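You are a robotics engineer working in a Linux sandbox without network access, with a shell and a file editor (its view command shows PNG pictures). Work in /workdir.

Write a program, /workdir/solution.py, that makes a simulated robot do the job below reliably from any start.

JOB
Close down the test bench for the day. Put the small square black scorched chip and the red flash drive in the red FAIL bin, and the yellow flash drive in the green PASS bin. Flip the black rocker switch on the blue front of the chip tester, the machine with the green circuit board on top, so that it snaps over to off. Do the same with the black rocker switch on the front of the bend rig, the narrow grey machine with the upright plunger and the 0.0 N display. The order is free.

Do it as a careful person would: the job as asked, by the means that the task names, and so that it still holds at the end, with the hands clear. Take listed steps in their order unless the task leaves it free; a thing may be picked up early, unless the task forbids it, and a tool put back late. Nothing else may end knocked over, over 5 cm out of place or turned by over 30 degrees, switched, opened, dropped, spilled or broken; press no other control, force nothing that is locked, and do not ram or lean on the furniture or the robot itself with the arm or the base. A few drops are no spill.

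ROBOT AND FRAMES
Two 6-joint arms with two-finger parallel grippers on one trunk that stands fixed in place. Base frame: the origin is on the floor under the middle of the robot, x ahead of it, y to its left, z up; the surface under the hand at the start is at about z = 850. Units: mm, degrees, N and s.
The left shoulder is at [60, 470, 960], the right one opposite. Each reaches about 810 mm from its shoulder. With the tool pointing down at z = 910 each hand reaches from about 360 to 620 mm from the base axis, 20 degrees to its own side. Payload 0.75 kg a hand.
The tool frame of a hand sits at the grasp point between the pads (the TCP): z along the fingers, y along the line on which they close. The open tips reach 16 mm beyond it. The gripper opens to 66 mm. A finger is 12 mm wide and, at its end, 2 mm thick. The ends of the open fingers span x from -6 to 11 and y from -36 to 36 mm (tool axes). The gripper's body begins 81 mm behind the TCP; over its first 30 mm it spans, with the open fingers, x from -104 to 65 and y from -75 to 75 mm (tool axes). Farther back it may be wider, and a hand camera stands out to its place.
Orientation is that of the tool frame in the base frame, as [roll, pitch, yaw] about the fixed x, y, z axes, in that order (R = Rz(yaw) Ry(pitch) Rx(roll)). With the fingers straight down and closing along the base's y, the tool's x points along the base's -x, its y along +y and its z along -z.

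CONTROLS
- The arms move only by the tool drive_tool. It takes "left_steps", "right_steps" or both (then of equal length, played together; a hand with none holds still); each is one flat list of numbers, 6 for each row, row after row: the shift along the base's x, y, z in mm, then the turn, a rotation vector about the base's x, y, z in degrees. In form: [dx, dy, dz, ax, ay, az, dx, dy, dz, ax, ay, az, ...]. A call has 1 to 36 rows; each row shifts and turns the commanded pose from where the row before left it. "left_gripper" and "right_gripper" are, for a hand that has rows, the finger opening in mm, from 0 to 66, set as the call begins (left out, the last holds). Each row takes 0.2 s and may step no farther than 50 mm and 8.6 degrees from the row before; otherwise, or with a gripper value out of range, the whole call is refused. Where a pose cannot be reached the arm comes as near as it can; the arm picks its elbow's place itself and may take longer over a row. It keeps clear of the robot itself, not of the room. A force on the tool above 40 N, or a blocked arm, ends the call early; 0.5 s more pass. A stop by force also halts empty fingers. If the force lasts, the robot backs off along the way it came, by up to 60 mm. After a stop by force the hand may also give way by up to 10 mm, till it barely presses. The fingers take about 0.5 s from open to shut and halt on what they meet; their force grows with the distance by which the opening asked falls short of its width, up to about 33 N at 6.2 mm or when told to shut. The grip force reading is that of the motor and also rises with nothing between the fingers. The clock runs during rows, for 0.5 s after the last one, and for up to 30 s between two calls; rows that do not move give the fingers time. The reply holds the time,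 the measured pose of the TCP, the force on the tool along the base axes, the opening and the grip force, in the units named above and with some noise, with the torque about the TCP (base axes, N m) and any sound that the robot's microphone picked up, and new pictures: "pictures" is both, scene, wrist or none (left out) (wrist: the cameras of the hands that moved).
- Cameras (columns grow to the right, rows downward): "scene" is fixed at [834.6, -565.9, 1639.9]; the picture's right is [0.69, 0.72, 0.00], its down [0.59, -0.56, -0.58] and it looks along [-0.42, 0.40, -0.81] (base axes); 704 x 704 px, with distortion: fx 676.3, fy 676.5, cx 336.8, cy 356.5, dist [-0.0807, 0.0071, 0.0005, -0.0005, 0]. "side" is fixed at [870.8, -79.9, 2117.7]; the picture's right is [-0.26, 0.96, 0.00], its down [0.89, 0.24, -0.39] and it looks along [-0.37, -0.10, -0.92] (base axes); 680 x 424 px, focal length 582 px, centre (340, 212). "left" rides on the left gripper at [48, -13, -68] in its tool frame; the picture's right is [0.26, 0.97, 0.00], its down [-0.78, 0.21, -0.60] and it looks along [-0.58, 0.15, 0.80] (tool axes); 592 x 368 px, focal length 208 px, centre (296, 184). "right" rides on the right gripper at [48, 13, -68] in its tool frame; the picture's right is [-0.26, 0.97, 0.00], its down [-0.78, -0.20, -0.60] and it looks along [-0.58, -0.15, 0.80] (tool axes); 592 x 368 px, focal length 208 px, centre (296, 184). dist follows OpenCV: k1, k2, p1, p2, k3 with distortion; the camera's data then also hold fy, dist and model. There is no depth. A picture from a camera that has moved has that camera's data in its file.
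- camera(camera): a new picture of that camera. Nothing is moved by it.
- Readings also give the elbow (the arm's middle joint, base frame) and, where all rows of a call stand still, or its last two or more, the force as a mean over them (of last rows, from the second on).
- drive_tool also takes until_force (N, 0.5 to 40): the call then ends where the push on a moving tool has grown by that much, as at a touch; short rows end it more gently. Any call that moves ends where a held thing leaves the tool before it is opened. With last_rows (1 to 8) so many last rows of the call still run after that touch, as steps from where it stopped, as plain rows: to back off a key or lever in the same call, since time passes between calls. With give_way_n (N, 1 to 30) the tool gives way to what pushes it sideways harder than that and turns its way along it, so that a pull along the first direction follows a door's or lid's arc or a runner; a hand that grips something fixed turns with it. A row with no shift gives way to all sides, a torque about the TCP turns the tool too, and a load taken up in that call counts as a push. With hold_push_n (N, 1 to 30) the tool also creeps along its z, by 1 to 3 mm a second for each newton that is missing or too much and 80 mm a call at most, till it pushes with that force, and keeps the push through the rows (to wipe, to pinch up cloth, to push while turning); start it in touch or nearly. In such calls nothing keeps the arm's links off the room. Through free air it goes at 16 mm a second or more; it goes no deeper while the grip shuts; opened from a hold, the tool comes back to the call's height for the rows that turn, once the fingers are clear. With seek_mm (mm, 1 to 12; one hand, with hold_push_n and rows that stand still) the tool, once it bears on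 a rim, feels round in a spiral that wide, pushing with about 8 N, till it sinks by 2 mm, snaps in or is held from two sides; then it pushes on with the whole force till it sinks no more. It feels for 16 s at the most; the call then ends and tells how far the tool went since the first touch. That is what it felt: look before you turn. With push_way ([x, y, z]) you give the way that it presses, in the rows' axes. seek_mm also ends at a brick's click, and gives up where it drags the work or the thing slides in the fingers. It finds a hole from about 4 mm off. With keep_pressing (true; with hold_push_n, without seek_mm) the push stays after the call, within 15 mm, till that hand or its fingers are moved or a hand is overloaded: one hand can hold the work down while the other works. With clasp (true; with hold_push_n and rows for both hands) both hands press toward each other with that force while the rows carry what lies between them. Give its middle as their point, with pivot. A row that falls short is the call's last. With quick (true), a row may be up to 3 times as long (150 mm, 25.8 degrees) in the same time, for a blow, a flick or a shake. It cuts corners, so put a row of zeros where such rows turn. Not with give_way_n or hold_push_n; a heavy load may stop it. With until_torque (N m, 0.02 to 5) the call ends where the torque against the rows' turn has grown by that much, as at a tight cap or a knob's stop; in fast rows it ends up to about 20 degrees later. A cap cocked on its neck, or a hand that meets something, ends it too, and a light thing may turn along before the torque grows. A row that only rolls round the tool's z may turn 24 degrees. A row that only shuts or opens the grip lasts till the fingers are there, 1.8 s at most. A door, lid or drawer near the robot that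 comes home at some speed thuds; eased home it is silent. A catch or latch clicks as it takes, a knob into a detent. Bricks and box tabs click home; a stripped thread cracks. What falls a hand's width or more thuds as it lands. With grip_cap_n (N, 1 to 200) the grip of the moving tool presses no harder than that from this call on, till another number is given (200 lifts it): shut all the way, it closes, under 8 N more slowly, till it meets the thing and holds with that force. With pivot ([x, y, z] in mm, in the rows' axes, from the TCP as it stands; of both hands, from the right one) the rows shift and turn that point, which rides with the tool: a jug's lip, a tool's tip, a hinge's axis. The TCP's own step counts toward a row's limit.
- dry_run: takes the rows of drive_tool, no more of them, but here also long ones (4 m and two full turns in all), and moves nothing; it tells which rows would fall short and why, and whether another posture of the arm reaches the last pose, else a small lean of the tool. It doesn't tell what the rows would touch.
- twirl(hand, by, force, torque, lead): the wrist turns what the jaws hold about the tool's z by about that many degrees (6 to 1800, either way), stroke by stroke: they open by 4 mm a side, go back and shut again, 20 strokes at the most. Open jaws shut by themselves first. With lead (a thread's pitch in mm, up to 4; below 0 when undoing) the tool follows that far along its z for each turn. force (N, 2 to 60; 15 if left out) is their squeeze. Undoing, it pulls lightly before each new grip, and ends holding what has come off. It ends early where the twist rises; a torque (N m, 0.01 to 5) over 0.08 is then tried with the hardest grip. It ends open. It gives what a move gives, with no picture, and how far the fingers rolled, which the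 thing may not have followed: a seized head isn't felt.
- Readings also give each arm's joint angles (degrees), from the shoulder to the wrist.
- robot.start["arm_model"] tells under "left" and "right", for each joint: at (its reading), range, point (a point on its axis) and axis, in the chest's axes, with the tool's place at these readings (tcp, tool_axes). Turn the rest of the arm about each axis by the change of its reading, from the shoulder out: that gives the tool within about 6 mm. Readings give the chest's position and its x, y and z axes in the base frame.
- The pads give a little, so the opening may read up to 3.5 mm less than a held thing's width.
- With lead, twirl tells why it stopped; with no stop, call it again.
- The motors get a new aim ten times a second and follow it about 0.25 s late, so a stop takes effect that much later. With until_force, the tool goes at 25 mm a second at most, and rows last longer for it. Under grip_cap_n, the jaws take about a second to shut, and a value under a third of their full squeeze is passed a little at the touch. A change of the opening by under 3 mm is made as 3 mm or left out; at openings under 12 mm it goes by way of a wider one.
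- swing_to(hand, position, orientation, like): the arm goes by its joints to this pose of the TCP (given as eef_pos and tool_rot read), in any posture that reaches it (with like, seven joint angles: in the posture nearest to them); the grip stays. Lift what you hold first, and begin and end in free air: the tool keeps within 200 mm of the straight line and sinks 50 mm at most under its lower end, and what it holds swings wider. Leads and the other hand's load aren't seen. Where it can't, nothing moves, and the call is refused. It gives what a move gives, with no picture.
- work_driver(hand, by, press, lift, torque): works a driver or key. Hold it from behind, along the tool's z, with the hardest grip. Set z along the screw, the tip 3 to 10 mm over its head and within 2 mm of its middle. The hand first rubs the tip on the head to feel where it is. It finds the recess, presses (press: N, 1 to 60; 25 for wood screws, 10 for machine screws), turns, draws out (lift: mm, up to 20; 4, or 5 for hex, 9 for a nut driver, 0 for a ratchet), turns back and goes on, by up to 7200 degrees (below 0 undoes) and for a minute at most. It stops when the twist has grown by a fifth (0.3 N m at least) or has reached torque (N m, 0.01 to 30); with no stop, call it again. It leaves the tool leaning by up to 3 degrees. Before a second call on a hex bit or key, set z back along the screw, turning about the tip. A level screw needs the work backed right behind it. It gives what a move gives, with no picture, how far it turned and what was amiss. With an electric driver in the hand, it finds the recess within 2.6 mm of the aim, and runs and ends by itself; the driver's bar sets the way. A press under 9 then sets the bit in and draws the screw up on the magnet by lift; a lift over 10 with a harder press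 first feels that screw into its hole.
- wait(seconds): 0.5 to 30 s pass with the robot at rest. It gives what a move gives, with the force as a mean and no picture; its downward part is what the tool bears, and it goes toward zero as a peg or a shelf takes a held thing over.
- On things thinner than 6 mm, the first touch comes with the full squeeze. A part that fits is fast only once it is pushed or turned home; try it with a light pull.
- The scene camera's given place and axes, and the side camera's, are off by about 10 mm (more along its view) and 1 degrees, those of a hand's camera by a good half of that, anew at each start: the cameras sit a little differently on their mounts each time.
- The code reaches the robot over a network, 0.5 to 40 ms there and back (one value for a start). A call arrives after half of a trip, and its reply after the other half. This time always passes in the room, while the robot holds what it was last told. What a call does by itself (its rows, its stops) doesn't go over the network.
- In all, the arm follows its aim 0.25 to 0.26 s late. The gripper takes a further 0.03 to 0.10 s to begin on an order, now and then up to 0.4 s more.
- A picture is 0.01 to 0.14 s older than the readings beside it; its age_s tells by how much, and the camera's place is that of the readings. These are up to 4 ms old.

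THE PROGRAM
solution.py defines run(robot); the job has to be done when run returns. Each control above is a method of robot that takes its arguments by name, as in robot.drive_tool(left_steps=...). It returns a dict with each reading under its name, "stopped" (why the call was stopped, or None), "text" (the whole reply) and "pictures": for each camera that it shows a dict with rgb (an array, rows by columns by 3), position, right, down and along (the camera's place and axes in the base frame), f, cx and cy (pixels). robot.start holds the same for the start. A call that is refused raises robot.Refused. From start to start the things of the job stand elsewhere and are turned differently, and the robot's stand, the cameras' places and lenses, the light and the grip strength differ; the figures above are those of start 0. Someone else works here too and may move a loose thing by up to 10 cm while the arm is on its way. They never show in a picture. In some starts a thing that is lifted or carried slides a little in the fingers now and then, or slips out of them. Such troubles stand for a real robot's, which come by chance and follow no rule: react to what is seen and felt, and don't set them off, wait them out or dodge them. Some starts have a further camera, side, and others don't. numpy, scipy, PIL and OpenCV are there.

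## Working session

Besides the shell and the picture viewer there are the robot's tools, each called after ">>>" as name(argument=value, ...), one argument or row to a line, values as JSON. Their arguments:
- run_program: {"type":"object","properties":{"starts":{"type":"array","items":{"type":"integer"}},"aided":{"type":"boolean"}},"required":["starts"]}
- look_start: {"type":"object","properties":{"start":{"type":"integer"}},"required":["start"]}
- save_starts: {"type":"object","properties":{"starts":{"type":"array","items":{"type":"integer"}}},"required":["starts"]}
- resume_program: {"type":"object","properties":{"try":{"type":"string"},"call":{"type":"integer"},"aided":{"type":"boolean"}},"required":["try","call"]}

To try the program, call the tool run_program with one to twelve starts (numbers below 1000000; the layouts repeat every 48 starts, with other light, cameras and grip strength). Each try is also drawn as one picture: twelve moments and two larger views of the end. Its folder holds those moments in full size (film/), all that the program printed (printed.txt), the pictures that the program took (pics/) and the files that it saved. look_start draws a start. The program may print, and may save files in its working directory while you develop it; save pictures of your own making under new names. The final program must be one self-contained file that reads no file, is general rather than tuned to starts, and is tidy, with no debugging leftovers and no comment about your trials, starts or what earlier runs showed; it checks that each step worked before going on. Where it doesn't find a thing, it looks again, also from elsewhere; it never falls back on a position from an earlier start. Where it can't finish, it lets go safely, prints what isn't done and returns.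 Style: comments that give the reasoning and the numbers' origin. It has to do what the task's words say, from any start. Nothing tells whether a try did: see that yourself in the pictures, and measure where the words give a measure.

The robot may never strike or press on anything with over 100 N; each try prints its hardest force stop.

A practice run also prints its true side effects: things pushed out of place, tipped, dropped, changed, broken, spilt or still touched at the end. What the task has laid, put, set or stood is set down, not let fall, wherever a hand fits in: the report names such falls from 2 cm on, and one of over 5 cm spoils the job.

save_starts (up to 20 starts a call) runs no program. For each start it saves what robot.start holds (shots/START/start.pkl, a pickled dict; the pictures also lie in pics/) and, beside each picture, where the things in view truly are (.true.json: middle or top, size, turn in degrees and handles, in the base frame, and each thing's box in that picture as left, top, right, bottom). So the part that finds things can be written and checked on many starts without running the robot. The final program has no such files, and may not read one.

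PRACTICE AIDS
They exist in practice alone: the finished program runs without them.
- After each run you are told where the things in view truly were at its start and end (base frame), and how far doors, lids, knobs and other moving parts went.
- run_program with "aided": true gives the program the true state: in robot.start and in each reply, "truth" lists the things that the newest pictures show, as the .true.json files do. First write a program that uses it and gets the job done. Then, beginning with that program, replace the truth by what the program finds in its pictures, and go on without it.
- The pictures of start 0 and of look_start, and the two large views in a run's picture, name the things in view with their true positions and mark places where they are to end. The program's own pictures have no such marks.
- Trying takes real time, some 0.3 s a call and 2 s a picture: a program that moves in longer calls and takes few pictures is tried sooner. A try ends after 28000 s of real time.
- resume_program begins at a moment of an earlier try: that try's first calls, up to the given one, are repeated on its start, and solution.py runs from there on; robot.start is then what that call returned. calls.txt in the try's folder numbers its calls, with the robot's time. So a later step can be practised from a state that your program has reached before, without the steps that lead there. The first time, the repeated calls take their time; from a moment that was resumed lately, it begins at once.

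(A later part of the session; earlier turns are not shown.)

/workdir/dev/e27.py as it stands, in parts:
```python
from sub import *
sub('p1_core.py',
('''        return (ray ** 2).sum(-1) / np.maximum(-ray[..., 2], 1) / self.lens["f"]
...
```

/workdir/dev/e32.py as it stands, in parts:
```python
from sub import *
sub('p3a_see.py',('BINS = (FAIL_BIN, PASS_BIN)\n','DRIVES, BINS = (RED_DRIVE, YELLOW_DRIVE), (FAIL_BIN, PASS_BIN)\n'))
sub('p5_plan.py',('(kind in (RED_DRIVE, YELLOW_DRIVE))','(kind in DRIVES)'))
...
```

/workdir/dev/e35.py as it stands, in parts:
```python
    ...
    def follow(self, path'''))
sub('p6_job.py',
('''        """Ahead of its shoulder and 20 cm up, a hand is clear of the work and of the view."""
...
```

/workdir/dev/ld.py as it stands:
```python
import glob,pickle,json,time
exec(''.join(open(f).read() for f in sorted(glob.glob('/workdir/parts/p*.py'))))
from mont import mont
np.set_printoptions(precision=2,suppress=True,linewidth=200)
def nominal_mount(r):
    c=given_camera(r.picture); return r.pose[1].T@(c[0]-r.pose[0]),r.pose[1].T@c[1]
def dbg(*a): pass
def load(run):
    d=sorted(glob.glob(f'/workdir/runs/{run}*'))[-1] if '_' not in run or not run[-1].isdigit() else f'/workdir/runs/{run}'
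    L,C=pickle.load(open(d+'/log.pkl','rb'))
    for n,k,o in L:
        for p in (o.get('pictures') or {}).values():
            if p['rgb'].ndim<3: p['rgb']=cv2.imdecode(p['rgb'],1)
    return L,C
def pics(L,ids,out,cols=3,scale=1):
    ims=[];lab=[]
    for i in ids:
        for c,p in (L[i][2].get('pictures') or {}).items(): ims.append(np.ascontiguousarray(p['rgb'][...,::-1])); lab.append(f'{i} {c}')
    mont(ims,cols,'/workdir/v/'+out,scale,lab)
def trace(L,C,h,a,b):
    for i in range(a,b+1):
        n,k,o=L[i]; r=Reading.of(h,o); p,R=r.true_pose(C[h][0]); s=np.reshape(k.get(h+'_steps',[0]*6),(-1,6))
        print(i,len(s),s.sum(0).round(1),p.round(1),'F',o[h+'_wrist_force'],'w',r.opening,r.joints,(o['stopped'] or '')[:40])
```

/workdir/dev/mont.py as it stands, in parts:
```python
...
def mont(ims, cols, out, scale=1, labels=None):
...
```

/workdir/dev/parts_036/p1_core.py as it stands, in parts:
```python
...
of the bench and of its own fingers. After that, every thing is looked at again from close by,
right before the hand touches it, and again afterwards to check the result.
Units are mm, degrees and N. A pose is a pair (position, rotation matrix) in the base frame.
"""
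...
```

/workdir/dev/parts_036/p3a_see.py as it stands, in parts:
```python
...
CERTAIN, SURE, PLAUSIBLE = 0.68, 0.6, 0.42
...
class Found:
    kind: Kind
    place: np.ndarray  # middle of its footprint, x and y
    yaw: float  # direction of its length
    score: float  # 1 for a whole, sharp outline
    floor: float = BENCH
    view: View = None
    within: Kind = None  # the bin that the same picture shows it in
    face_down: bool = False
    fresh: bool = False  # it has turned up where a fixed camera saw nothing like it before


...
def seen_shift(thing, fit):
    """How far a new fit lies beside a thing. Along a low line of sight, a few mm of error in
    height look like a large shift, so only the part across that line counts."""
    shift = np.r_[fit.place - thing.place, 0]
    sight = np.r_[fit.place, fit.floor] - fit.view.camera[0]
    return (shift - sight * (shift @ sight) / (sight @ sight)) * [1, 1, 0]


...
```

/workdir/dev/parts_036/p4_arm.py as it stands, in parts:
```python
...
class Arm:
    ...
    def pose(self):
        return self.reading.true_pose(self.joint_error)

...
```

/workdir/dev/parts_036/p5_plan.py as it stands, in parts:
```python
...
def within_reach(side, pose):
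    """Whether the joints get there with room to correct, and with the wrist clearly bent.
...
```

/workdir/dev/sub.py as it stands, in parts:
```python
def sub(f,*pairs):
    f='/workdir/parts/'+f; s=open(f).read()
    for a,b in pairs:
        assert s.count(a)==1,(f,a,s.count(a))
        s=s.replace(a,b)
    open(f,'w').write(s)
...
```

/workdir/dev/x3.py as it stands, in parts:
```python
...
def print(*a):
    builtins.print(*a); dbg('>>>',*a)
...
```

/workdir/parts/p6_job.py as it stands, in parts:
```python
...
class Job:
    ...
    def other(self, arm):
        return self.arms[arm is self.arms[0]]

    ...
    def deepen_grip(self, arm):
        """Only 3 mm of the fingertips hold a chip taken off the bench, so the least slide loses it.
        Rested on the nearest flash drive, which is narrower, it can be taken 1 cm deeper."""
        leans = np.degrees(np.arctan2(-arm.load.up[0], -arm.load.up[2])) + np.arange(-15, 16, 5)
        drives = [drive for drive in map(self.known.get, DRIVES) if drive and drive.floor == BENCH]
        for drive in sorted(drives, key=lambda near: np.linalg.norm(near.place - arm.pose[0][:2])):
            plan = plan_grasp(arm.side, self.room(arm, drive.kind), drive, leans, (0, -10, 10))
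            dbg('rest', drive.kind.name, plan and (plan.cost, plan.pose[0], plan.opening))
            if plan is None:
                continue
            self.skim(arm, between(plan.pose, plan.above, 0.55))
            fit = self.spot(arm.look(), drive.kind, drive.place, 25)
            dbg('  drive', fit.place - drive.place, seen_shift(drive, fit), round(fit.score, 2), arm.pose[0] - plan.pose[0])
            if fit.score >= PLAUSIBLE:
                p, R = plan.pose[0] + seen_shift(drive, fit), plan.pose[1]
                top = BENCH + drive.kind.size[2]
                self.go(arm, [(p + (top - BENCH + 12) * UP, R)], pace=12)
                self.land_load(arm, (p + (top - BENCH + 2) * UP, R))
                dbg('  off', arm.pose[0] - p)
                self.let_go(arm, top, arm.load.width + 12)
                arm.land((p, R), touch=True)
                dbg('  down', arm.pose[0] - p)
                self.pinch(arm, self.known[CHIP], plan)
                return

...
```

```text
truly, at the end (base frame, mm): chip tester power switch middle [704.0, 84.0, 888.0], turned to -7.0 degrees (shut -7.0, open 7.0); bend rig power switch middle [705.0, -149.0, 883.0], turned to -7.0 degrees (shut -7.0, open 7.0); flash drive middle [322.0, -242.0, 858.0], turned -8.0 degrees; fail bin middle [319.0, -240.0, 875.0], turned -148.0 degrees; flash drive middle [313.0, 307.0, 858.0], turned -123.0 degrees; pass bin middle [317.0, 307.0, 875.0], turned 32.0 degrees; scorched chip middle [316.0, -213.0, 855.0], turned 47.0 degrees; memory card middle [490.0, -360.0, 852.0], turned -80.0 degrees; cleanroom wiper middle [540.0, -475.0, 853.0], its own corners [[483.0, -424.0, 851.0], [481.0, -430.0, 851.0], [486.0, -432.0, 852.0], [493.0, -428.0, 854.0]], 30% lying open; solid-state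 drive middle [521.0, -634.0, 855.0], turned 2.0 degrees; log book middle [631.0, 457.0, 874.0], turned -88.0 degrees; flash module middle [484.0, -260.0, 851.0], turned -85.0 degrees; log book middle [630.0, 457.0, 858.0], turned -87.0 degrees; flash module middle [539.0, -254.0, 851.0], turned -96.0 degrees; solvent dispenser middle [631.0, -619.0, 894.0], turned -90.0 degrees; antistatic brush middle [650.0, -463.0, 857.0], turned -87.0 degrees
truly, parts that move: chip tester power switch turns from -7 (shut) to 7 (open) degrees: 7 at the start, -7 to 7 on the way, -7 at the end; bend rig power switch turns from -7 (shut) to 7 (open) degrees: 7 at the start, -7 to 7 on the way, -7 at the end; test bench drives drawer slides from 0 (shut) to 380 (open) mm: 0 at the start, 0 to 0 on the way, 0 at the end; chip tester test dial turns from -30 (shut) to 30 (open) degrees: -30 at the start, -30 to -30 on the way, -30 at the end; chip tester start button slides from 0 (shut) to 2 (open) mm: -0 at the start, -0 to -0 on the way, -0 at the end; bend rig zero button slides from 0 (shut) to 2 (open) mm: -0 at the start, -0 to -0 on the way, -0 at the end; desiccator door turns from 0 (shut) to 105 (open) degrees: 0 at the start, 0 to 0 on the way, 0 at the end; test bench modules drawer slides from 0 (shut) to 380 (open) mm: 0 at the start, 0 to 0 on the way, 0 at the end
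Setback: the scorched chip does not get down.
The bench is closed down.

start 87: the program ran to its end; ended at 251 s after 158 calls; force stops 0; side effects: none; picture: runs/037_start87/film.png
truly, at the start (base frame, mm): chip tester power switch middle [744.0, 478.0, 888.0], turned to 7.0 degrees (shut -7.0, open 7.0); bend rig power switch middle [765.0, 246.0, 883.0], turned to 7.0 degrees (shut -7.0, open 7.0); flash drive middle [464.0, 502.0, 855.0], turned -75.0 degrees; fail bin middle [403.0, 96.0, 875.0], turned -55.0 degrees; flash drive middle [507.0, 343.0, 855.0], turned -100.0 degrees; pass bin middle [362.0, 686.0, 875.0], turned -119.0 degrees; scorched chip middle [579.0, 413.0, 852.0], turned 159.0 degrees; memory card middle [613.0, 22.0, 852.0], turned -75.0 degrees; flash module middle [599.0, 121.0, 851.0], turned -80.0 degrees; cleanroom wiper middle [629.0, -93.0, 853.0], its own corners [[568.0, -47.0, 851.0], [567.0, -53.0, 851.0], [572.0, -54.0, 852.0], [578.0, -50.0, 854.0]], 30% lying open; flash module middle [653.0, 131.0, 851.0], turned -91.0 degrees; test board middle [605.0, 267.0, 852.0], turned -82.0 degrees
truly, at the end (base frame, mm): chip tester power switch middle [744.0, 478.0, 888.0], turned to -7.0 degrees (shut -7.0, open 7.0); bend rig power switch middle [765.0, 246.0, 883.0], turned to -7.0 degrees (shut -7.0, open 7.0); flash drive middle [397.0, 83.0, 858.0], turned -47.0 degrees; fail bin middle [403.0, 96.0, 875.0], turned -55.0 degrees; flash drive middle [367.0, 692.0, 858.0], turned 36.0 degrees; pass bin middle [362.0, 686.0, 875.0], turned -119.0 degrees; scorched chip middle [432.0, 116.0, 855.0], turned 124.0 degrees; test board middle [605.0, 267.0, 852.0], turned -82.0 degrees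; antistatic foam pad middle [667.0, -581.0, 863.0]; solid-state drive middle [686.0, -459.0, 855.0], turned 5.0 degrees; test bench drives drawer middle [377.0, 467.0, 667.0], slid to 0.0 (shut 0.0, open 380.0); solid-state drive middle [677.0, -354.0, 855.0], turned 4.0 degrees; chip tester start button middle [742.0, 521.0, 899.0], slid to -0.0 (shut 0.0, open 2.0); chip tester test dial middle [728.0, 587.0, 894.0], turned to -30.0 degrees (shut -30.0, open 30.0); drive copier mode dial middle [745.0, -435.0, 891.0], turned to -60.0 degrees (shut -60.0, open 60.0); solid-state drive middle [667.0, -250.0, 855.0], turned 7.0 degrees
truly, parts that move: chip tester power switch turns from -7 (shut) to 7 (open) degrees: 7 at the start, -7 to 7 on the way, -7 at the end; bend rig power switch turns from -7 (shut) to 7 (open) degrees: 7 at the start, -7 to 7 on the way, -7 at the end; test bench drives drawer slides from 0 (shut) to 380 (open) mm: 0 at the start, 0 to 0 on the way, 0 at the end; chip tester start button slides from 0 (shut) to 2 (open) mm: -0 at the start, -0 to -0 on the way, -0 at the end; chip tester test dial turns from -30 (shut) to 30 (open) degrees: -30 at the start, -30 to -30 on the way, -30 at the end; drive copier mode dial turns from -60 (shut) to 60 (open) degrees: -60 at the start, -60 to -60 on the way, -60 at the end; bend rig zero button slides from 0 (shut) to 2 (open) mm: -0 at the start, -0 to -0 on the way, -0 at the end; bend rig ram slides from 0 (shut) to 20 (open) mm: -0 at the start, -0 to -0 on the way, -0 at the end
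The bench is closed down.

start 96: the program ran to its end; ended at 240 s after 156 calls; force stops 0; side effects: none; picture: runs/037_start96/film.png
truly, at the start (base frame, mm): chip tester power switch middle [739.0, -152.0, 888.0], turned to 7.0 degrees (shut -7.0, open 7.0); bend rig power switch middle [755.0, -385.0, 883.0], turned to 7.0 degrees (shut -7.0, open 7.0); flash drive middle [282.0, -280.0, 855.0], turned 124.0 degrees; fail bin middle [398.0, -372.0, 875.0], turned -160.0 degrees; flash drive middle [476.0, -247.0, 855.0], turned -8.0 degrees; pass bin middle [323.0, 10.0, 875.0], turned 142.0 degrees; scorched chip middle [562.0, -230.0, 852.0], turned -172.0 degrees; flash module middle [555.0, -495.0, 851.0], turned -81.0 degrees; test board middle [565.0, -349.0, 852.0], turned -83.0 degrees; flash module middle [609.0, -486.0, 851.0], turned -92.0 degrees; test bench drives drawer middle [372.0, -155.0, 667.0], slid to 0.0 (shut 0.0, open 380.0); memory card middle [567.0, -594.0, 852.0], turned -76.0 degrees; log book middle [641.0, 215.0, 874.0], turned -84.0 degrees
truly, at the end (base frame, mm): chip tester power switch middle [739.0, -152.0, 888.0], turned to -7.0 degrees (shut -7.0, open 7.0); bend rig power switch middle [755.0, -385.0, 883.0], turned to -7.0 degrees (shut -7.0, open 7.0); flash drive middle [403.0, -370.0, 858.0], turned 17.0 degrees; fail bin middle [398.0, -372.0, 875.0], turned -160.0 degrees; flash drive middle [321.0, 17.0, 858.0], turned 123.0 degrees; pass bin middle [323.0, 10.0, 875.0], turned 142.0 degrees; scorched chip middle [386.0, -340.0, 855.0], turned -163.0 degrees; flash module middle [555.0, -495.0, 851.0], turned -81.0 degrees; test board middle [565.0, -349.0, 852.0], turned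 -83.0 degrees; memory card middle [567.0, -594.0, 852.0], turned -76.0 degrees; flash module middle [609.0, -486.0, 851.0], turned -92.0 degrees; memory module middle [681.0, -506.0, 852.0], turned -84.0 degrees; test board middle [670.0, -347.0, 852.0], turned -90.0 degrees; log book middle [641.0, 215.0, 874.0], turned -84.0 degrees; log book middle [641.0, 215.0, 858.0], turned -83.0 degrees; cleanroom wiper middle [611.0, -720.0, 853.0], its own corners [[551.0, -673.0, 851.0], [550.0, -679.0, 851.0], [555.0, -680.0, 852.0], [561.0, -676.0, 854.0]], 30% lying open
truly, parts that move: chip tester power switch turns from -7 (shut) to 7 (open) degrees: 7 at the start, -7 to 7 on the way, -7 at the end; bend rig power switch turns from -7 (shut) to 7 (open) degrees: 7 at the start, -7 to 7 on the way, -7 at the end; test bench drives drawer slides from 0 (shut) to 380 (open) mm: 0 at the start, 0 to 0 on the way, 0 at the end; bend rig zero button slides from 0 (shut) to 2 (open) mm: -0 at the start, -0 to -0 on the way, -0 at the end; bend rig ram slides from 0 (shut) to 20 (open) mm: -0 at the start, -0 to -0 on the way, -0 at the end; chip tester start button slides from 0 (shut) to 2 (open) mm: -0 at the start, -0 to -0 on the way, -0 at the end; chip tester test dial turns from -30 (shut) to 30 (open) degrees: -30 at the start, -30 to -30 on the way, -30 at the end; test bench modules drawer slides from 0 (shut) to 380 (open) mm: 0 at the start, 0 to 0 on the way, 0 at the end
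The bench is closed down.

start 97: the program ran to its end; ended at 373 s after 245 calls; force stops 0; side effects: none; picture: runs/037_start97/film.png
truly, at the start (base frame, mm): chip tester power switch middle [763.0, -261.0, 888.0], turned to 7.0 degrees (shut -7.0, open 7.0); bend rig power switch middle [739.0, -493.0, 883.0], turned to 7.0 degrees (shut -7.0, open 7.0); flash drive middle [511.0, -323.0, 855.0], turned 108.0 degrees; fail bin middle [407.0, -503.0, 875.0], turned 75.0 degrees; flash drive middle [412.0, -353.0, 855.0], turned 143.0 degrees; pass bin middle [467.0, -76.0, 875.0], turned -123.0 degrees; scorched chip middle [632.0, -308.0, 852.0], turned -142.0 degrees; test board middle [578.0, -441.0, 852.0], turned -93.0 degrees; flash module middle [544.0, -583.0, 851.0], turned -91.0 degrees; flash module middle [599.0, -583.0, 851.0], turned -102.0 degrees; test bench drives drawer middle [400.0, -201.0, 667.0], slid to 0.0 (shut 0.0, open 380.0); test board middle [682.0, -456.0, 852.0], turned -100.0 degrees; memory card middle [539.0, -683.0, 852.0], turned -86.0 degrees; bend rig zero button middle [745.0, -451.0, 894.0], slid to -0.0 (shut 0.0, open 2.0); memory module middle [666.0, -615.0, 852.0], turned -94.0 degrees; plastic tweezers middle [733.0, -305.0, 854.0], turned -88.0 degrees
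truly, at the end (base frame, mm): chip tester power switch middle [763.0, -261.0, 888.0], turned to -7.0 degrees (shut -7.0, open 7.0); bend rig power switch middle [739.0, -493.0, 883.0], turned to -7.0 degrees (shut -7.0, open 7.0); flash drive middle [418.0, -513.0, 858.0], turned -110.0 degrees; fail bin middle [407.0, -503.0, 875.0], turned 75.0 degrees; flash drive middle [463.0, -78.0, 858.0], turned -150.0 degrees; pass bin middle [467.0, -76.0, 875.0], turned -123.0 degrees; scorched chip middle [383.0, -488.0, 855.0], turned 161.0 degrees; flash module middle [544.0, -583.0, 851.0], turned -91.0 degrees; test board middle [585.0, -439.0, 852.0], turned -98.0 degrees; flash module middle [599.0, -583.0, 851.0], turned -102.0 degrees; memory card middle [539.0, -683.0, 852.0], turned -86.0 degrees; test board middle [682.0, -456.0, 852.0], turned -100.0 degrees; memory module middle [666.0, -615.0, 852.0], turned -94.0 degrees; bend rig zero button middle [745.0, -451.0, 894.0], slid to -0.0 (shut 0.0, open 2.0); cleanroom wiper middle [541.0, -799.0, 853.0], its own corners [[490.0, -743.0, 851.0], [488.0, -748.0, 851.0], [492.0, -750.0, 852.0], [499.0, -747.0, 854.0]], 30% lying open
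truly, parts that move: chip tester power switch turns from -7 (shut) to 7 (open) degrees: 7 at the start, -7 to 7 on the way, -7 at the end; bend rig power switch turns from -7 (shut) to 7 (open) degrees: 7 at the start, -7 to 7 on the way, -7 at the end; test bench drives drawer slides from 0 (shut) to 380 (open) mm: 0 at the start, 0 to 0 on the way, 0 at the end; bend rig zero button slides from 0 (shut) to 2 (open) mm: -0 at the start, -0 to -0 on the way, -0 at the end; bend rig ram slides from 0 (shut) to 20 (open) mm: -0 at the start, -0 to -0 on the way, -0 at the end; chip tester start button slides from 0 (shut) to 2 (open) mm: -0 at the start, -0 to -0 on the way, -0 at the end; chip tester test dial turns from -30 (shut) to 30 (open) degrees: -30 at the start, -30 to -30 on the way, -30 at the end; desiccator door turns from 0 (shut) to 105 (open) degrees: 0 at the start, 0 to 0 on the way, 0 at the end
Setback: the scorched chip left the fingers.
Setback: the scorched chip is not where it was thought to be.
The bench is closed down.

start 98: the program ran to its end; ended at 248 s after 155 calls; force stops 0; side effects: none; picture: runs/037_start98/film.png
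truly, at the start (base frame, mm): chip tester power switch middle [720.0, 411.0, 888.0], turned to 7.0 degrees (shut -7.0, open 7.0); bend rig power switch middle [730.0, 178.0, 883.0], turned to 7.0 degrees (shut -7.0, open 7.0); flash drive middle [327.0, 286.0, 855.0], turned 85.0 degrees; fail bin middle [342.0, 79.0, 875.0], turned 14.0 degrees; flash drive middle [477.0, 291.0, 855.0], turned 0.0 degrees; pass bin middle [422.0, 631.0, 875.0], turned -24.0 degrees; scorched chip middle [585.0, 350.0, 852.0], turned -90.0 degrees; flash module middle [552.0, 61.0, 851.0], turned -83.0 degrees; memory card middle [561.0, -39.0, 852.0], turned -78.0 degrees; flash module middle [607.0, 68.0, 851.0], turned -94.0 degrees; test board middle [566.0, 207.0, 852.0], turned -85.0 degrees; cleanroom wiper middle [579.0, -153.0, 853.0], its own corners [[520.0, -105.0, 851.0], [518.0, -111.0, 851.0], [523.0, -112.0, 852.0], [530.0, -108.0, 854.0]], 30% lying open; memory module middle [678.0, 46.0, 852.0], turned -86.0 degrees
truly, at the end (base frame, mm): chip tester power switch middle [720.0, 411.0, 888.0], turned to -7.0 degrees (shut -7.0, open 7.0); bend rig power switch middle [730.0, 178.0, 883.0], turned to -7.0 degrees (shut -7.0, open 7.0); flash drive middle [336.0, 78.0, 858.0], turned 171.0 degrees; fail bin middle [343.0, 76.0, 875.0], turned 14.0 degrees; flash drive middle [427.0, 624.0, 858.0], turned -49.0 degrees; pass bin middle [422.0, 631.0, 875.0], turned -24.0 degrees; scorched chip middle [346.0, 115.0, 855.0], turned -80.0 degrees; solid-state drive middle [608.0, -417.0, 855.0], turned 1.0 degrees; solid-state drive middle [612.0, -522.0, 855.0], turned 2.0 degrees; antistatic foam pad middle [593.0, -643.0, 863.0]; solid-state drive middle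 [603.0, -312.0, 855.0], turned 4.0 degrees; drive copier mode dial middle [678.0, -501.0, 891.0], turned to -60.0 degrees (shut -60.0, open 60.0); drive copier start button middle [689.0, -565.0, 896.0], slid to -0.0 (shut 0.0, open 2.0); chip tester test dial middle [710.0, 521.0, 894.0], turned to -30.0 degrees (shut -30.0, open 30.0); test board middle [566.0, 207.0, 852.0], turned -85.0 degrees; test bench drives drawer middle [353.0, 418.0, 667.0], slid to 0.0 (shut 0.0, open 380.0)
truly, parts that move: chip tester power switch turns from -7 (shut) to 7 (open) degrees: 7 at the start, -7 to 7 on the way, -7 at the end; bend rig power switch turns from -7 (shut) to 7 (open) degrees: 7 at the start, -7 to 7 on the way, -7 at the end; test bench drives drawer slides from 0 (shut) to 380 (open) mm: 0 at the start, 0 to 0 on the way, 0 at the end; chip tester test dial turns from -30 (shut) to 30 (open) degrees: -30 at the start, -30 to -30 on the way, -30 at the end; chip tester start button slides from 0 (shut) to 2 (open) mm: -0 at the start, -0 to -0 on the way, -0 at the end; drive copier mode dial turns from -60 (shut) to 60 (open) degrees: -60 at the start, -60 to -60 on the way, -60 at the end; bend rig zero button slides from 0 (shut) to 2 (open) mm: -0 at the start, -0 to -0 on the way, -0 at the end; bend rig ram slides from 0 (shut) to 20 (open) mm: -0 at the start, -0 to -0 on the way, -0 at the end
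The bench is closed down.

start 99: the program ran to its end; ended at 322 s after 200 calls; force stops 0; side effects: none; picture: runs/037_start99/film.png
truly, at the start (base frame, mm): chip tester power switch middle [691.0, 117.0, 888.0], turned to 7.0 degrees (shut -7.0, open 7.0); bend rig power switch middle [689.0, -116.0, 883.0], turned to 7.0 degrees (shut -7.0, open 7.0); flash drive middle [436.0, 50.0, 855.0], turned -139.0 degrees; fail bin middle [308.0, -233.0, 875.0], turned 79.0 degrees; flash drive middle [284.0, 103.0, 855.0], turned 110.0 degrees; pass bin middle [281.0, 220.0, 875.0], turned 98.0 degrees; scorched chip middle [534.0, 64.0, 852.0], turned 98.0 degrees; test board middle [502.0, -79.0, 852.0], turned -87.0 degrees; flash module middle [481.0, -224.0, 851.0], turned -85.0 degrees; flash module middle [536.0, -219.0, 851.0], turned -96.0 degrees; memory card middle [486.0, -324.0, 852.0], turned -80.0 degrees; test board middle [607.0, -85.0, 852.0], turned -94.0 degrees; test bench drives drawer middle [325.0, 142.0, 667.0], slid to 0.0 (shut 0.0, open 380.0); memory module middle [606.0, -245.0, 852.0], turned -88.0 degrees; plastic tweezers middle [643.0, 70.0, 854.0], turned -82.0 degrees; chip tester start button middle [693.0, 161.0, 899.0], slid to -0.0 (shut 0.0, open 2.0)
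truly, at the end (base frame, mm): chip tester power switch middle [691.0, 117.0, 888.0], turned to -7.0 degrees (shut -7.0, open 7.0); bend rig power switch middle [689.0, -116.0, 883.0], turned to -6.9 degrees (shut -7.0, open 7.0); flash drive middle [303.0, -238.0, 858.0], turned -136.0 degrees; fail bin middle [308.0, -233.0, 875.0], turned 79.0 degrees; flash drive middle [282.0, 226.0, 858.0], turned 86.0 degrees; pass bin middle [281.0, 220.0, 875.0], turned 98.0 degrees; scorched chip middle [277.0, -213.0, 855.0], turned 170.0 degrees; cleanroom wiper middle [521.0, -440.0, 853.0], its own corners [[464.0, -389.0, 851.0], [463.0, -394.0, 851.0], [467.0, -396.0, 852.0], [474.0, -392.0, 854.0]], 30% lying open; memory card middle [486.0, -324.0, 852.0], turned -80.0 degrees; solid-state drive middle [514.0, -599.0, 855.0], turned 2.0 degrees; log book middle [621.0, 491.0, 874.0], turned -89.0 degrees; log book middle [621.0, 491.0, 858.0], turned -88.0 degrees; solvent dispenser middle [624.0, -585.0, 894.0], turned -90.0 degrees; flash module middle [481.0, -224.0, 851.0], turned -85.0 degrees; solid-state drive middle [513.0, -704.0, 855.0], turned -1.0 degrees; antistatic brush middle [645.0, -429.0, 857.0], turned -87.0 degrees
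truly, parts that move: chip tester power switch turns from -7 (shut) to 7 (open) degrees: 7 at the start, -7 to 7 on the way, -7 at the end; bend rig power switch turns from -7 (shut) to 7 (open) degrees: 7 at the start, -6.9 to 7 on the way, -6.9 at the end; test bench drives drawer slides from 0 (shut) to 380 (open) mm: 0 at the start, 0 to 0 on the way, 0 at the end; chip tester start button slides from 0 (shut) to 2 (open) mm: -0 at the start, -0 to -0 on the way, -0 at the end; bend rig zero button slides from 0 (shut) to 2 (open) mm: -0 at the start, -0 to -0 on the way, -0 at the end; chip tester test dial turns from -30 (shut) to 30 (open) degrees: -30 at the start, -30 to -30 on the way, -30 at the end; chip tester socket lid turns from 0 (shut) to 105 (open) degrees: -0 at the start, -0 to -0 on the way, -0 at the end; desiccator door turns from 0 (shut) to 105 (open) degrees: 0 at the start, 0 to 0 on the way, 0 at the end
The bench is closed down.
```

```bash
cd /workdir; ls runs/037_start86 runs/037_start86/film; sed -n 1,60p runs/037_start86/dbg.txt | cut -c1-190; cat dev/t_rel.py; cat dev/mont.py
```

```text
runs/037_start86:
calls.txt
dbg.txt
film
film.png
log.pkl
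pics
printed.txt
solution.py

runs/037_start86/film:
00_0s.png
01_20s.png
02_48s.png
03_65s.png
04_83s.png
05_104s.png
06_125s.png
07_150s.png
08_179s.png
09_215s.png
10_254s.png
11_295s.png
4 locate FAIL bin [(array([ 313.5, -232.5]), 0.94), (array([ 339.5, -272.5]), 0.86)]
4    see FAIL bin [ 313. -232.] 122 0.94 None
4    see FAIL bin [ 339.5 -272.5] 122 0.86 None
4 locate PASS bin [(array([312.5, 321.5]), 0.84), (array([335.5, 284.5]), 0.91)]
4    see FAIL bin [ 313. -232.] 122 0.94 None
4    see PASS bin [312. 322.] 122 0.84 None
4    see FAIL bin [ 339.5 -272.5] 122 0.86 None
4    see PASS bin [335.5 284.5] 122 0.91 None
4 locate scorched chip [(array([495.8,  36.2]), 0.85), (array([521.8,   1.2]), 0.8)]
4    see FAIL bin [ 313. -232.] 122 0.94 None
4    see PASS bin [312. 322.] 122 0.84 None
4    see scorched chip [496.  36.] 82 0.85 None
4    see FAIL bin [ 339.5 -272.5] 122 0.86 None
4    see PASS bin [335.5 284.5] 122 0.91 None
4    see scorched chip [521.8   1.2] 79 0.8 None
4 locate red flash drive [(array([312.4, 112.8]), 0.83), (array([335.2,  77.7]), 0.75)]
4    see FAIL bin [ 313. -232.] 122 0.94 None
4    see PASS bin [312. 322.] 122 0.84 None
4    see scorched chip [496.  36.] 82 0.85 None
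4    see red flash drive [312.4 112.9] 106 0.83 None
4    see FAIL bin [ 339.5 -272.5] 122 0.86 None
4    see PASS bin [335.5 284.5] 122 0.91 None
4    see scorched chip [521.8   1.2] 79 0.8 None
4    see red flash drive [335.   77.8] 106 0.75 None
4 locate yellow flash drive [(array([427. , 164.7]), 0.68), (array([450.7, 129.6]), 0.71)]
4 choice left 47.73262138543164 (1000.0, np.float64(114.9108067474652))
4 choice right 48.11345238754447 (np.float64(50.439920775977484), 1000.0)
20 cal right 8 [ 47.   15.1 -75. ] [ 0.   0.5 -0.1 -3.3  0.5 -1.4] 612
20 panel chip tester [721.9  72.2 887.1] -1.2 0.82
20 panel bend rig [ 715.3 -161.4  882.3] -1.2 0.83
22    see FAIL bin [ 323. -246.] 121 0.83 None
24    see scorched chip [508.   18.5] 81 0.82 None
24    see red flash drive [327.8  97.4] 104 0.87 None
24 grasp 50.591532576573634 [507.6  16.2 867.9] 51.0 [ 41.9  56.3  40.7  21.2  60.7 -45.9]
27   close 1 [-2.2 -0.8] 0 0.83 [ 1.7 -0.1 -3.6]
29   close 0.45 [-2.4 -1.5] 0 0.81 [-0.   0.9  6. ]
31   close 0.18 [-2.8 -2.3] 0 0.82 [-0.   0.6  0.4]
35 landed -1.592290170290994
36   close 0 [-2.5 -2.4] -2 0.78 [ 2.8  2.2 -1.6]
37 width 25.8
37 rest yellow flash drive (np.float64(115.5855955003848), array([445.8, 126.8, 867.3]), 46.333333333333336)
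42   drive [-14.   14.4] [-11.5  16.   -0. ] 0.59 [-26.  -14.   36.8]
45 landed 29.566838587555935
45 >>> Setback: the scorched chip does not get down.
46 !!! stopped in row 5 (right hand): the force on the tool passed its limit at 40 N (the readings are from after the stop); the commanded pose is now the measured one None
51    see FAIL bin [ 320.5 -246.5] 121 0.58 None
53    see FAIL bin [ 323.5 -246.5] 121 0.63 None
53 release 60.308752749972214 [ 323.6 -218.3  872.3] [ 43.3   2.1 129.1   1.6  28.8  -3.5]
56 landed 2.6314321892244834
61    see FAIL bin [ 323. -245.] 121 0.89 None
61    see scorched chip [ 319.8 -218.2] 45 0.74 FAIL bin
61 choice left 1.7992654827957166 (1000.0, np.float64(75.71328630588782))
61 choice right 29.876266389125252 (np.float64(31.046934759777802), 1000.0)
63    see FAIL bin [ 323.5 -245.5] 121 0.85 None
63    see scorched chip [ 320.5 -218.5] 45 0.73 FAIL bin
65    see red flash drive [325.5  97.1] 104 0.76 None
65 grasp 41.63961197996973 [325.7  96.3 867.9] 43.0 [ 59.4  50.1  51.1  19.6  61.9 -51.3]
70   close 1 [-1.1 -0.9] 0 0.9 [ 2.  -0.9 -2.2]
72   close 0.45 [-1.4 -1.2] 1 0.9 [-0.4  0.9 28.6]
74   close 0.18 [-1.4 -2. ] 0 0.84 [-0.3 -4.  -2.4]
import pickle,sys,glob,numpy as np
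for d in sorted(sum([glob.glob(f'/workdir/runs/{a}*') for a in sys.argv[1:]],[])):
    L,C=pickle.load(open(d+'/log.pkl','rb')); out=''
    for i in range(1,len(L)):
        n,k,o=L[i]
        for h in ('left','right'):
            g=k.get(h+'_gripper'); pr=L[i-1][2]
            if g and 8<pr.get(h+'_grip_width',0)<30 and pr[h+'_finger_force']>10:
                P=np.array(pr[h+'_eef_pos'])
                ts=[t for t in pr['truth'] if t['name'] in('scorched chip','flash drive')]
                if not ts: continue
                want='scorched chip' if pr[h+'_grip_width']>22 else 'flash drive'
                ts=[t for t in ts if t['name']==want]
                if not ts: continue
                t=min(ts,key=lambda t:np.linalg.norm(t['centre']-P))
                u=min([x for x in o['truth'] if x['name']==want],key=lambda x:np.linalg.norm(x['centre']-P))
                out+=f" {want[:4]} fall{t['centre'][2]-u['centre'][2]:.0f} t{t['tilt']}>{u['tilt']} |"
    print(d[-11:],out)
import sys, cv2, numpy as np
def mont(ims, cols, out, scale=1, labels=None):
    ims=[cv2.imread(i) if isinstance(i,str) else i for i in ims]
    ims=[cv2.resize(i,None,fx=scale,fy=scale,interpolation=cv2.INTER_AREA if scale<1 else cv2.INTER_CUBIC) if scale!=1 else i.copy() for i in ims]
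    h=max(i.shape[0] for i in ims); w=max(i.shape[1] for i in ims)
    rows=(len(ims)+cols-1)//cols
    M=np.zeros((rows*h,cols*w,3),np.uint8)
    for k,i in enumerate(ims):
        if i.ndim==2: i=cv2.cvtColor(i,cv2.COLOR_GRAY2BGR)
        if labels: cv2.putText(i,str(labels[k]),(4,16),cv2.FONT_HERSHEY_SIMPLEX,0.55,(0,255,255),2)
        M[k//cols*h:k//cols*h+i.shape[0],k%cols*w:k%cols*w+i.shape[1]]=i
    cv2.imwrite(out,M)
```

```bash
cd /workdir/dev; cat > s.py <<'EOF'
from ld import *
L,C=load('037_start86'); trace(L,C,'right',36,50)
for i in range(38,48): print(i,L[i][2]['text'][:300].replace('\n',' | '))
pics(L,[24,36,42,51,53,61],'a.png')
EOF
python3 s.py; grep -h ' rest ' ../runs/03[2-7]*/dbg.txt | sed -e 's/np.float64//' | awk '{print $6}' | tr -d '(),' | sort -n | xargs printf '%.0f '
```

```text
36 1 [0. 0. 0. 0. 0. 0.] [508.2  17.8 866.3] F [14.9, 9.1, 11.7] w 51.4 [ 42.   55.7  41.4  24.8  59.  -45.1] 
37 4 [0. 0. 0. 0. 0. 0.] [507.3  20.3 866.4] F [17.8, 14.4, 10.5] w 25.8 [ 42.1  55.7  41.7  25.3  58.3 -45.3] 
38 7 [ -5.6 -33.4  80.    0.    0.    0. ] [500.3 -13.3 915.4] F [24.3, 22.2, -1.1] w 25.8 [ 40.   47.   48.1  24.9  63.5 -45.4] 
39 4 [ -1.5 -12.2  31.7   0.    0.    0. ] [500.3 -27.  947.2] F [23.5, 19.1, 0.3] w 25.8 [ 39.   43.6  48.4  24.7  66.9 -45.1] 
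40 11 [-95.4 130.2  -2.9   7.6 -13.5 -50.1] [410.4 105.  977.8] F [-3.3, -8.3, 2.3] w 25.8 [ 66.7  45.8  45.5 -31.7  55.1  49.1] 
41 4 [ 13.1   8.9 -68.5   0.6   6.1   0.7] [419.7 112.8 904.1] F [-14.4, -28.3, -0.8] w 25.8 [ 64.6  52.6  44.5 -25.9  50.3  48.2] 
42 1 [0. 0. 0. 0. 0. 0.] [419.7 112.9 904.1] F [-13.8, -28.0, -0.2] w 25.8 [ 64.6  52.6  44.5 -25.9  50.3  48.2] 
43 5 [ 14.5  30.  -15.8   0.3   0.2   0.2] [432.2 136.7 898.6] F [-4.1, -9.1, 6.9] w 25.8 [ 64.5  69.1  13.  -21.4  63.3  40.6] 
44 6 [  2.    6.1 -21.9  -0.3   0.1   0.3] [432.9 139.8 901.2] F [-5.7, -10.3, 9.3] w 25.8 [ 64.5  68.7  13.8 -21.7  61.8  41.4] 
45 2 [ 0.  0. -3.  0.  0.  0.] [433.6 140.8 906.3] F [-10.2, -22.3, 11.6] w 25.8 [ 64.5  67.7  15.  -21.9  60.9  41.9] 
46 5 [-24.3 -14.7  43.4   0.    0.    0. ] [409.6 122.5 892.3] F [5.4, 12.0, 2.2] w 25.8 [ 65.8  56.2  39.  -24.8  54.   47. ] stopped in row 5 (right hand): the force
47 3 [0. 0. 0. 0. 0. 0.] [408.9 122.1 893. ] F [-10.3, -25.8, -3.0] w 25.8 [ 65.8  56.1  38.8 -24.4  54.3  46.8] 
48 6 [-27.9 -15.4  55.6   0.    0.    0. ] [384.8 109.5 931.5] F [13.9, 31.3, -1.5] w 25.8 [ 67.5  48.2  46.4 -24.8  56.4  47.9] 
49 3 [-8.4 -4.5 17.1  0.   0.   0. ] [377.3 106.  950.5] F [10.3, 22.4, -1.7] w 25.8 [ 68.1  45.8  47.1 -24.8  58.1  47.8] 
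50 13 [-200.3 -266.8  131.5  -20.    33.1    9.2] [ 180.1 -156.3 1106.8] F [4.3, 16.0, 7.6] w 25.8 [69.5 -4.7 86.1  2.6 97.2 33.5] 
38 clock: 69.0 | left_eef_pos: [353.1, 470.4, 1052.7] | left_tool_rot: [180.0, -1.2, -180.0] | left_wrist_force: [14.6, -2.1, 3.4] | left_wrist_torque: [0.08, -0.33, 0.04] | left_grip_width: 65.9 | left_finger_force: 0.1 | left_joint angles: [-0.1, -11.6, 0.0, 104.2, 0.0, 88.7, -0.2] | left_elbow: [57.8, 470.0, 1265.9
39 clock: 70.4 | left_eef_pos: [353.1, 470.4, 1052.7] | left_tool_rot: [180.0, -1.2, -180.0] | left_wrist_force: [13.8, -0.9, 4.2] | left_wrist_torque: [0.1, -0.35, 0.01] | left_grip_width: 65.9 | left_finger_force: 0.2 | left_joint angles: [-0.1, -11.6, 0.0, 104.2, 0.0, 88.7, -0.2] | left_elbow: [57.8, 470.0, 1265.9]
40 clock: 73.2 | left_eef_pos: [353.0, 470.4, 1052.7] | left_tool_rot: [-180.0, -1.3, 180.0] | left_wrist_force: [14.0, -0.7, 4.8] | left_wrist_torque: [0.09, -0.33, 0.05] | left_grip_width: 65.9 | left_finger_force: 0.1 | left_joint angles: [-0.1, -11.6, 0.0, 104.2, 0.0, 88.7, -0.2] | left_elbow: [57.8, 470.0, 1265.9
41 clock: 74.5 | left_eef_pos: [353.1, 470.4, 1052.7] | left_tool_rot: [-180.0, -1.3, 180.0] | left_wrist_force: [13.8, -0.8, 4.8] | left_wrist_torque: [0.1, -0.32, 0.05] | left_grip_width: 65.9 | left_finger_force: 0.0 | left_joint angles: [-0.1, -11.6, 0.0, 104.2, 0.0, 88.7, -0.2] | left_elbow: [57.8, 470.0, 1265.9]
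42 clock: 75.2 | left_eef_pos: [353.0, 470.4, 1052.7] | left_tool_rot: [-180.0, -1.3, 180.0] | left_wrist_force: [13.6, -0.6, 3.4] | left_mean force: [13.89, -0.78, 3.99] | left_wrist_torque: [0.09, -0.32, 0.02] | left_grip_width: 65.9 | left_finger_force: 0.0 | left_joint angles: [-0.1, -11.6, 0.0, 104.2, 0.0, 88.7, 
43 clock: 76.7 | left_eef_pos: [353.0, 470.4, 1052.8] | left_tool_rot: [180.0, -1.2, 180.0] | left_wrist_force: [13.3, -1.0, 4.1] | left_wrist_torque: [0.06, -0.32, 0.04] | left_grip_width: 65.9 | left_finger_force: 0.0 | left_joint angles: [-0.1, -11.6, 0.0, 104.2, 0.0, 88.7, -0.2] | left_elbow: [57.8, 470.0, 1265.9]
44 clock: 77.8 | left_eef_pos: [353.0, 470.4, 1052.8] | left_tool_rot: [180.0, -1.2, 180.0] | left_wrist_force: [14.3, -0.8, 4.2] | left_wrist_torque: [0.14, -0.3, 0.01] | left_grip_width: 65.9 | left_finger_force: 0.1 | left_joint angles: [-0.1, -11.6, 0.0, 104.2, 0.0, 88.7, -0.2] | left_elbow: [57.8, 470.0, 1265.9] | 
45 clock: 78.8 | left_eef_pos: [353.0, 470.4, 1052.7] | left_tool_rot: [-180.0, -1.3, -180.0] | left_wrist_force: [14.0, -1.2, 3.6] | left_wrist_torque: [0.09, -0.3, 0.05] | left_grip_width: 65.9 | left_finger_force: 0.1 | left_joint angles: [-0.1, -11.6, 0.0, 104.2, 0.0, 88.7, -0.2] | left_elbow: [57.8, 470.0, 1265.9
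46 clock: 81.4 | left_eef_pos: [353.0, 470.5, 1052.7] | left_tool_rot: [-179.9, -1.3, -180.0] | left_wrist_force: [1.1, -0.4, -0.3] | left_wrist_torque: [-0.02, -0.18, -0.01] | left_grip_width: 65.9 | left_finger_force: 0.0 | left_joint angles: [-0.1, -11.6, 0.0, 104.2, 0.0, 88.7, -0.2] | left_elbow: [57.8, 470.0, 126
47 clock: 82.5 | left_eef_pos: [353.0, 470.5, 1052.7] | left_tool_rot: [-179.9, -1.3, -180.0] | left_wrist_force: [0.7, -1.0, -0.4] | left_mean force: [0.14, -0.22, -0.29] | left_wrist_torque: [0.0, -0.23, 0.01] | left_grip_width: 65.9 | left_finger_force: 0.1 | left_joint angles: [-0.1, -11.6, 0.0, 104.2, 0.0, 88.7, 
1 1 1 1 1 2 2 3 3 4 4 4 5 5 6 6 6 6 7 7 7 8 8 8 9 9 9 9 10 10 11 14 16 16 21 24 26 37 40 51 63 81 84 87 116 116 
```

View /workdir/v/a.png

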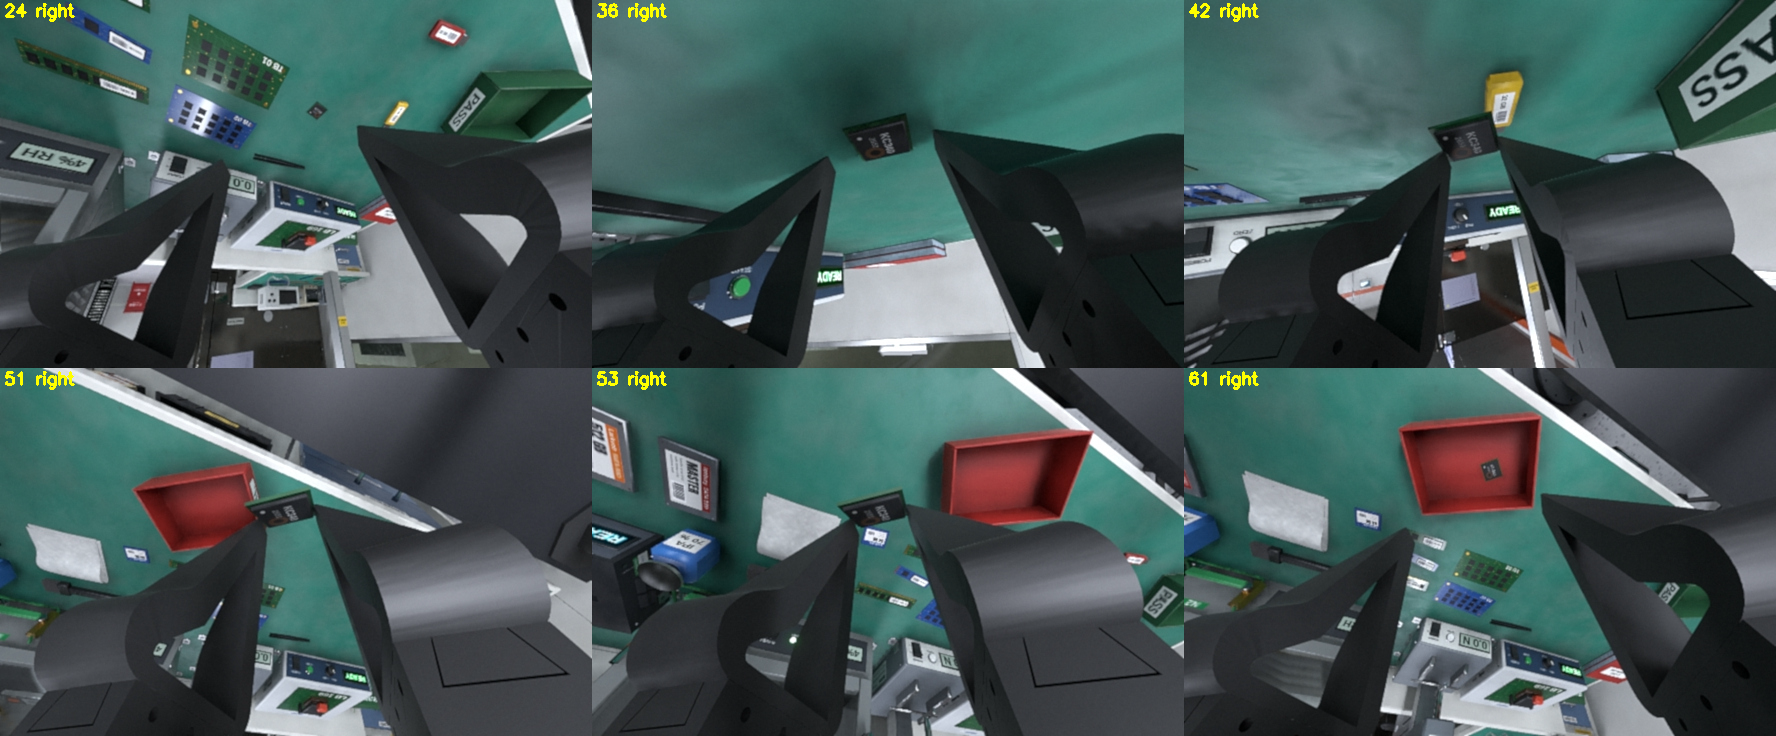

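```bash
cd /workdir/dev && cat > s.py <<'EOF'
from sub import sub
sub('p6_job.py',("""            if fit.score >= PLAUSIBLE:
                p, R = plan.pose[0] + seen_shift(drive, fit), plan.pose[1]
""","""            p, R = plan.pose[0] + seen_shift(drive, fit), plan.pose[1]
            if fit.score >= PLAUSIBLE and within_reach(arm.side, (p, R)):
"""))
sub('p1_core.py',("""right before the hand touches it, and again afterwards to check the result.
""","""right before the hand touches it, and again afterwards to check the result. What one arm can't
carry all the way is set on the bench for the other. A switch counts as off once its machine's
display has gone blank.
"""))
sub('p3a_see.py',("# the bin that the same picture shows it in","# the bin that the same picture shows round it"))
EOF
python3 s.py; sh dg.sh 037_start97 24 130 'see|close' | cut -c1-170
cat > t_end.py <<'EOF'
import sys,glob,cv2
from mont import mont
ds=sorted(sum([glob.glob(f'/workdir/runs/{a}_*') for a in sys.argv[1:]],[]))
mont([sorted(glob.glob(d+'/film/*'))[-1] for d in ds],4,'/workdir/v/a.png',0.7,[d[-7:] for d in ds])
EOF
python3 t_end.py 037
```

```text
24 grasp 9.52 [ 633. -317.1 867.1] 51.0 [ 13.7 48.8 50.7 4. 71.3 -23.3]
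34 landed -2.26
36 width 25.7
36 rest red fd (7.44, ([ 513.3, -340. , 866. ]), 43.0)
40 drive [-2.3 -1.4] [-2.3 -1.2 0. ] 0.72 [ 4.7 -3. 60.1]
48 landed 2.47
48 off [ 1.9 0.2 11.2]
53 down [-2. -1.1 -2.3]
54 width 25.5
54 release 37.21 [ 377. -485.7 874.7] [ -5.3 12.3 113. 4.2 69.3 -76.8]
57 !!! stopped in row 12 (right hand): the held thing left the tool; the commanded pose is now the measured one None
58 >>> Setback: the chip left the fingers.
61 locate chip [(([ 530.8, -469.1]), 0.41), (([ 354.8, -476.6]), 0.49)]
62 !!! None thud
65 >>> Setback: the chip is not where it was thought to be.
68 locate chip [(([ 541.8, -396.1]), 0.51), (([ 564.3, -376.6]), 0.5)]
68 choice right 68.91 (39.22, 1000.0)
72 grasp 126.04 [ 548.9 -371.5 864.5] 51.0 [ 23.5 25.9 101.4 -50.6 42.8 -86.1]
85 landed -2.36
87 width 25.7
87 release 86.28 [ 590.1 -338.2 878.3] [ -4.6 48.9 68.3 62. 80.9 -116.2]
92 landed 2.33
94 choice right 1.27 (42.66, 1000.0)
99 grasp 0.80 [ 599.1 -339.1 866. ] 51.0 [13.7 47. 53.7 0. 79.3 9.7]
113 landed -2.45
115 width 25.7
115 rest red fd (7.56, ([ 511.3, -340.5, 866.2]), 43.0)
119 drive [-2.9 -2. ] [-2.9 -1.7 0. ] 0.48 [ 2. -1.5 43.4]
126 landed 2.80
126 off [ 2. 0.7 11.3]
```

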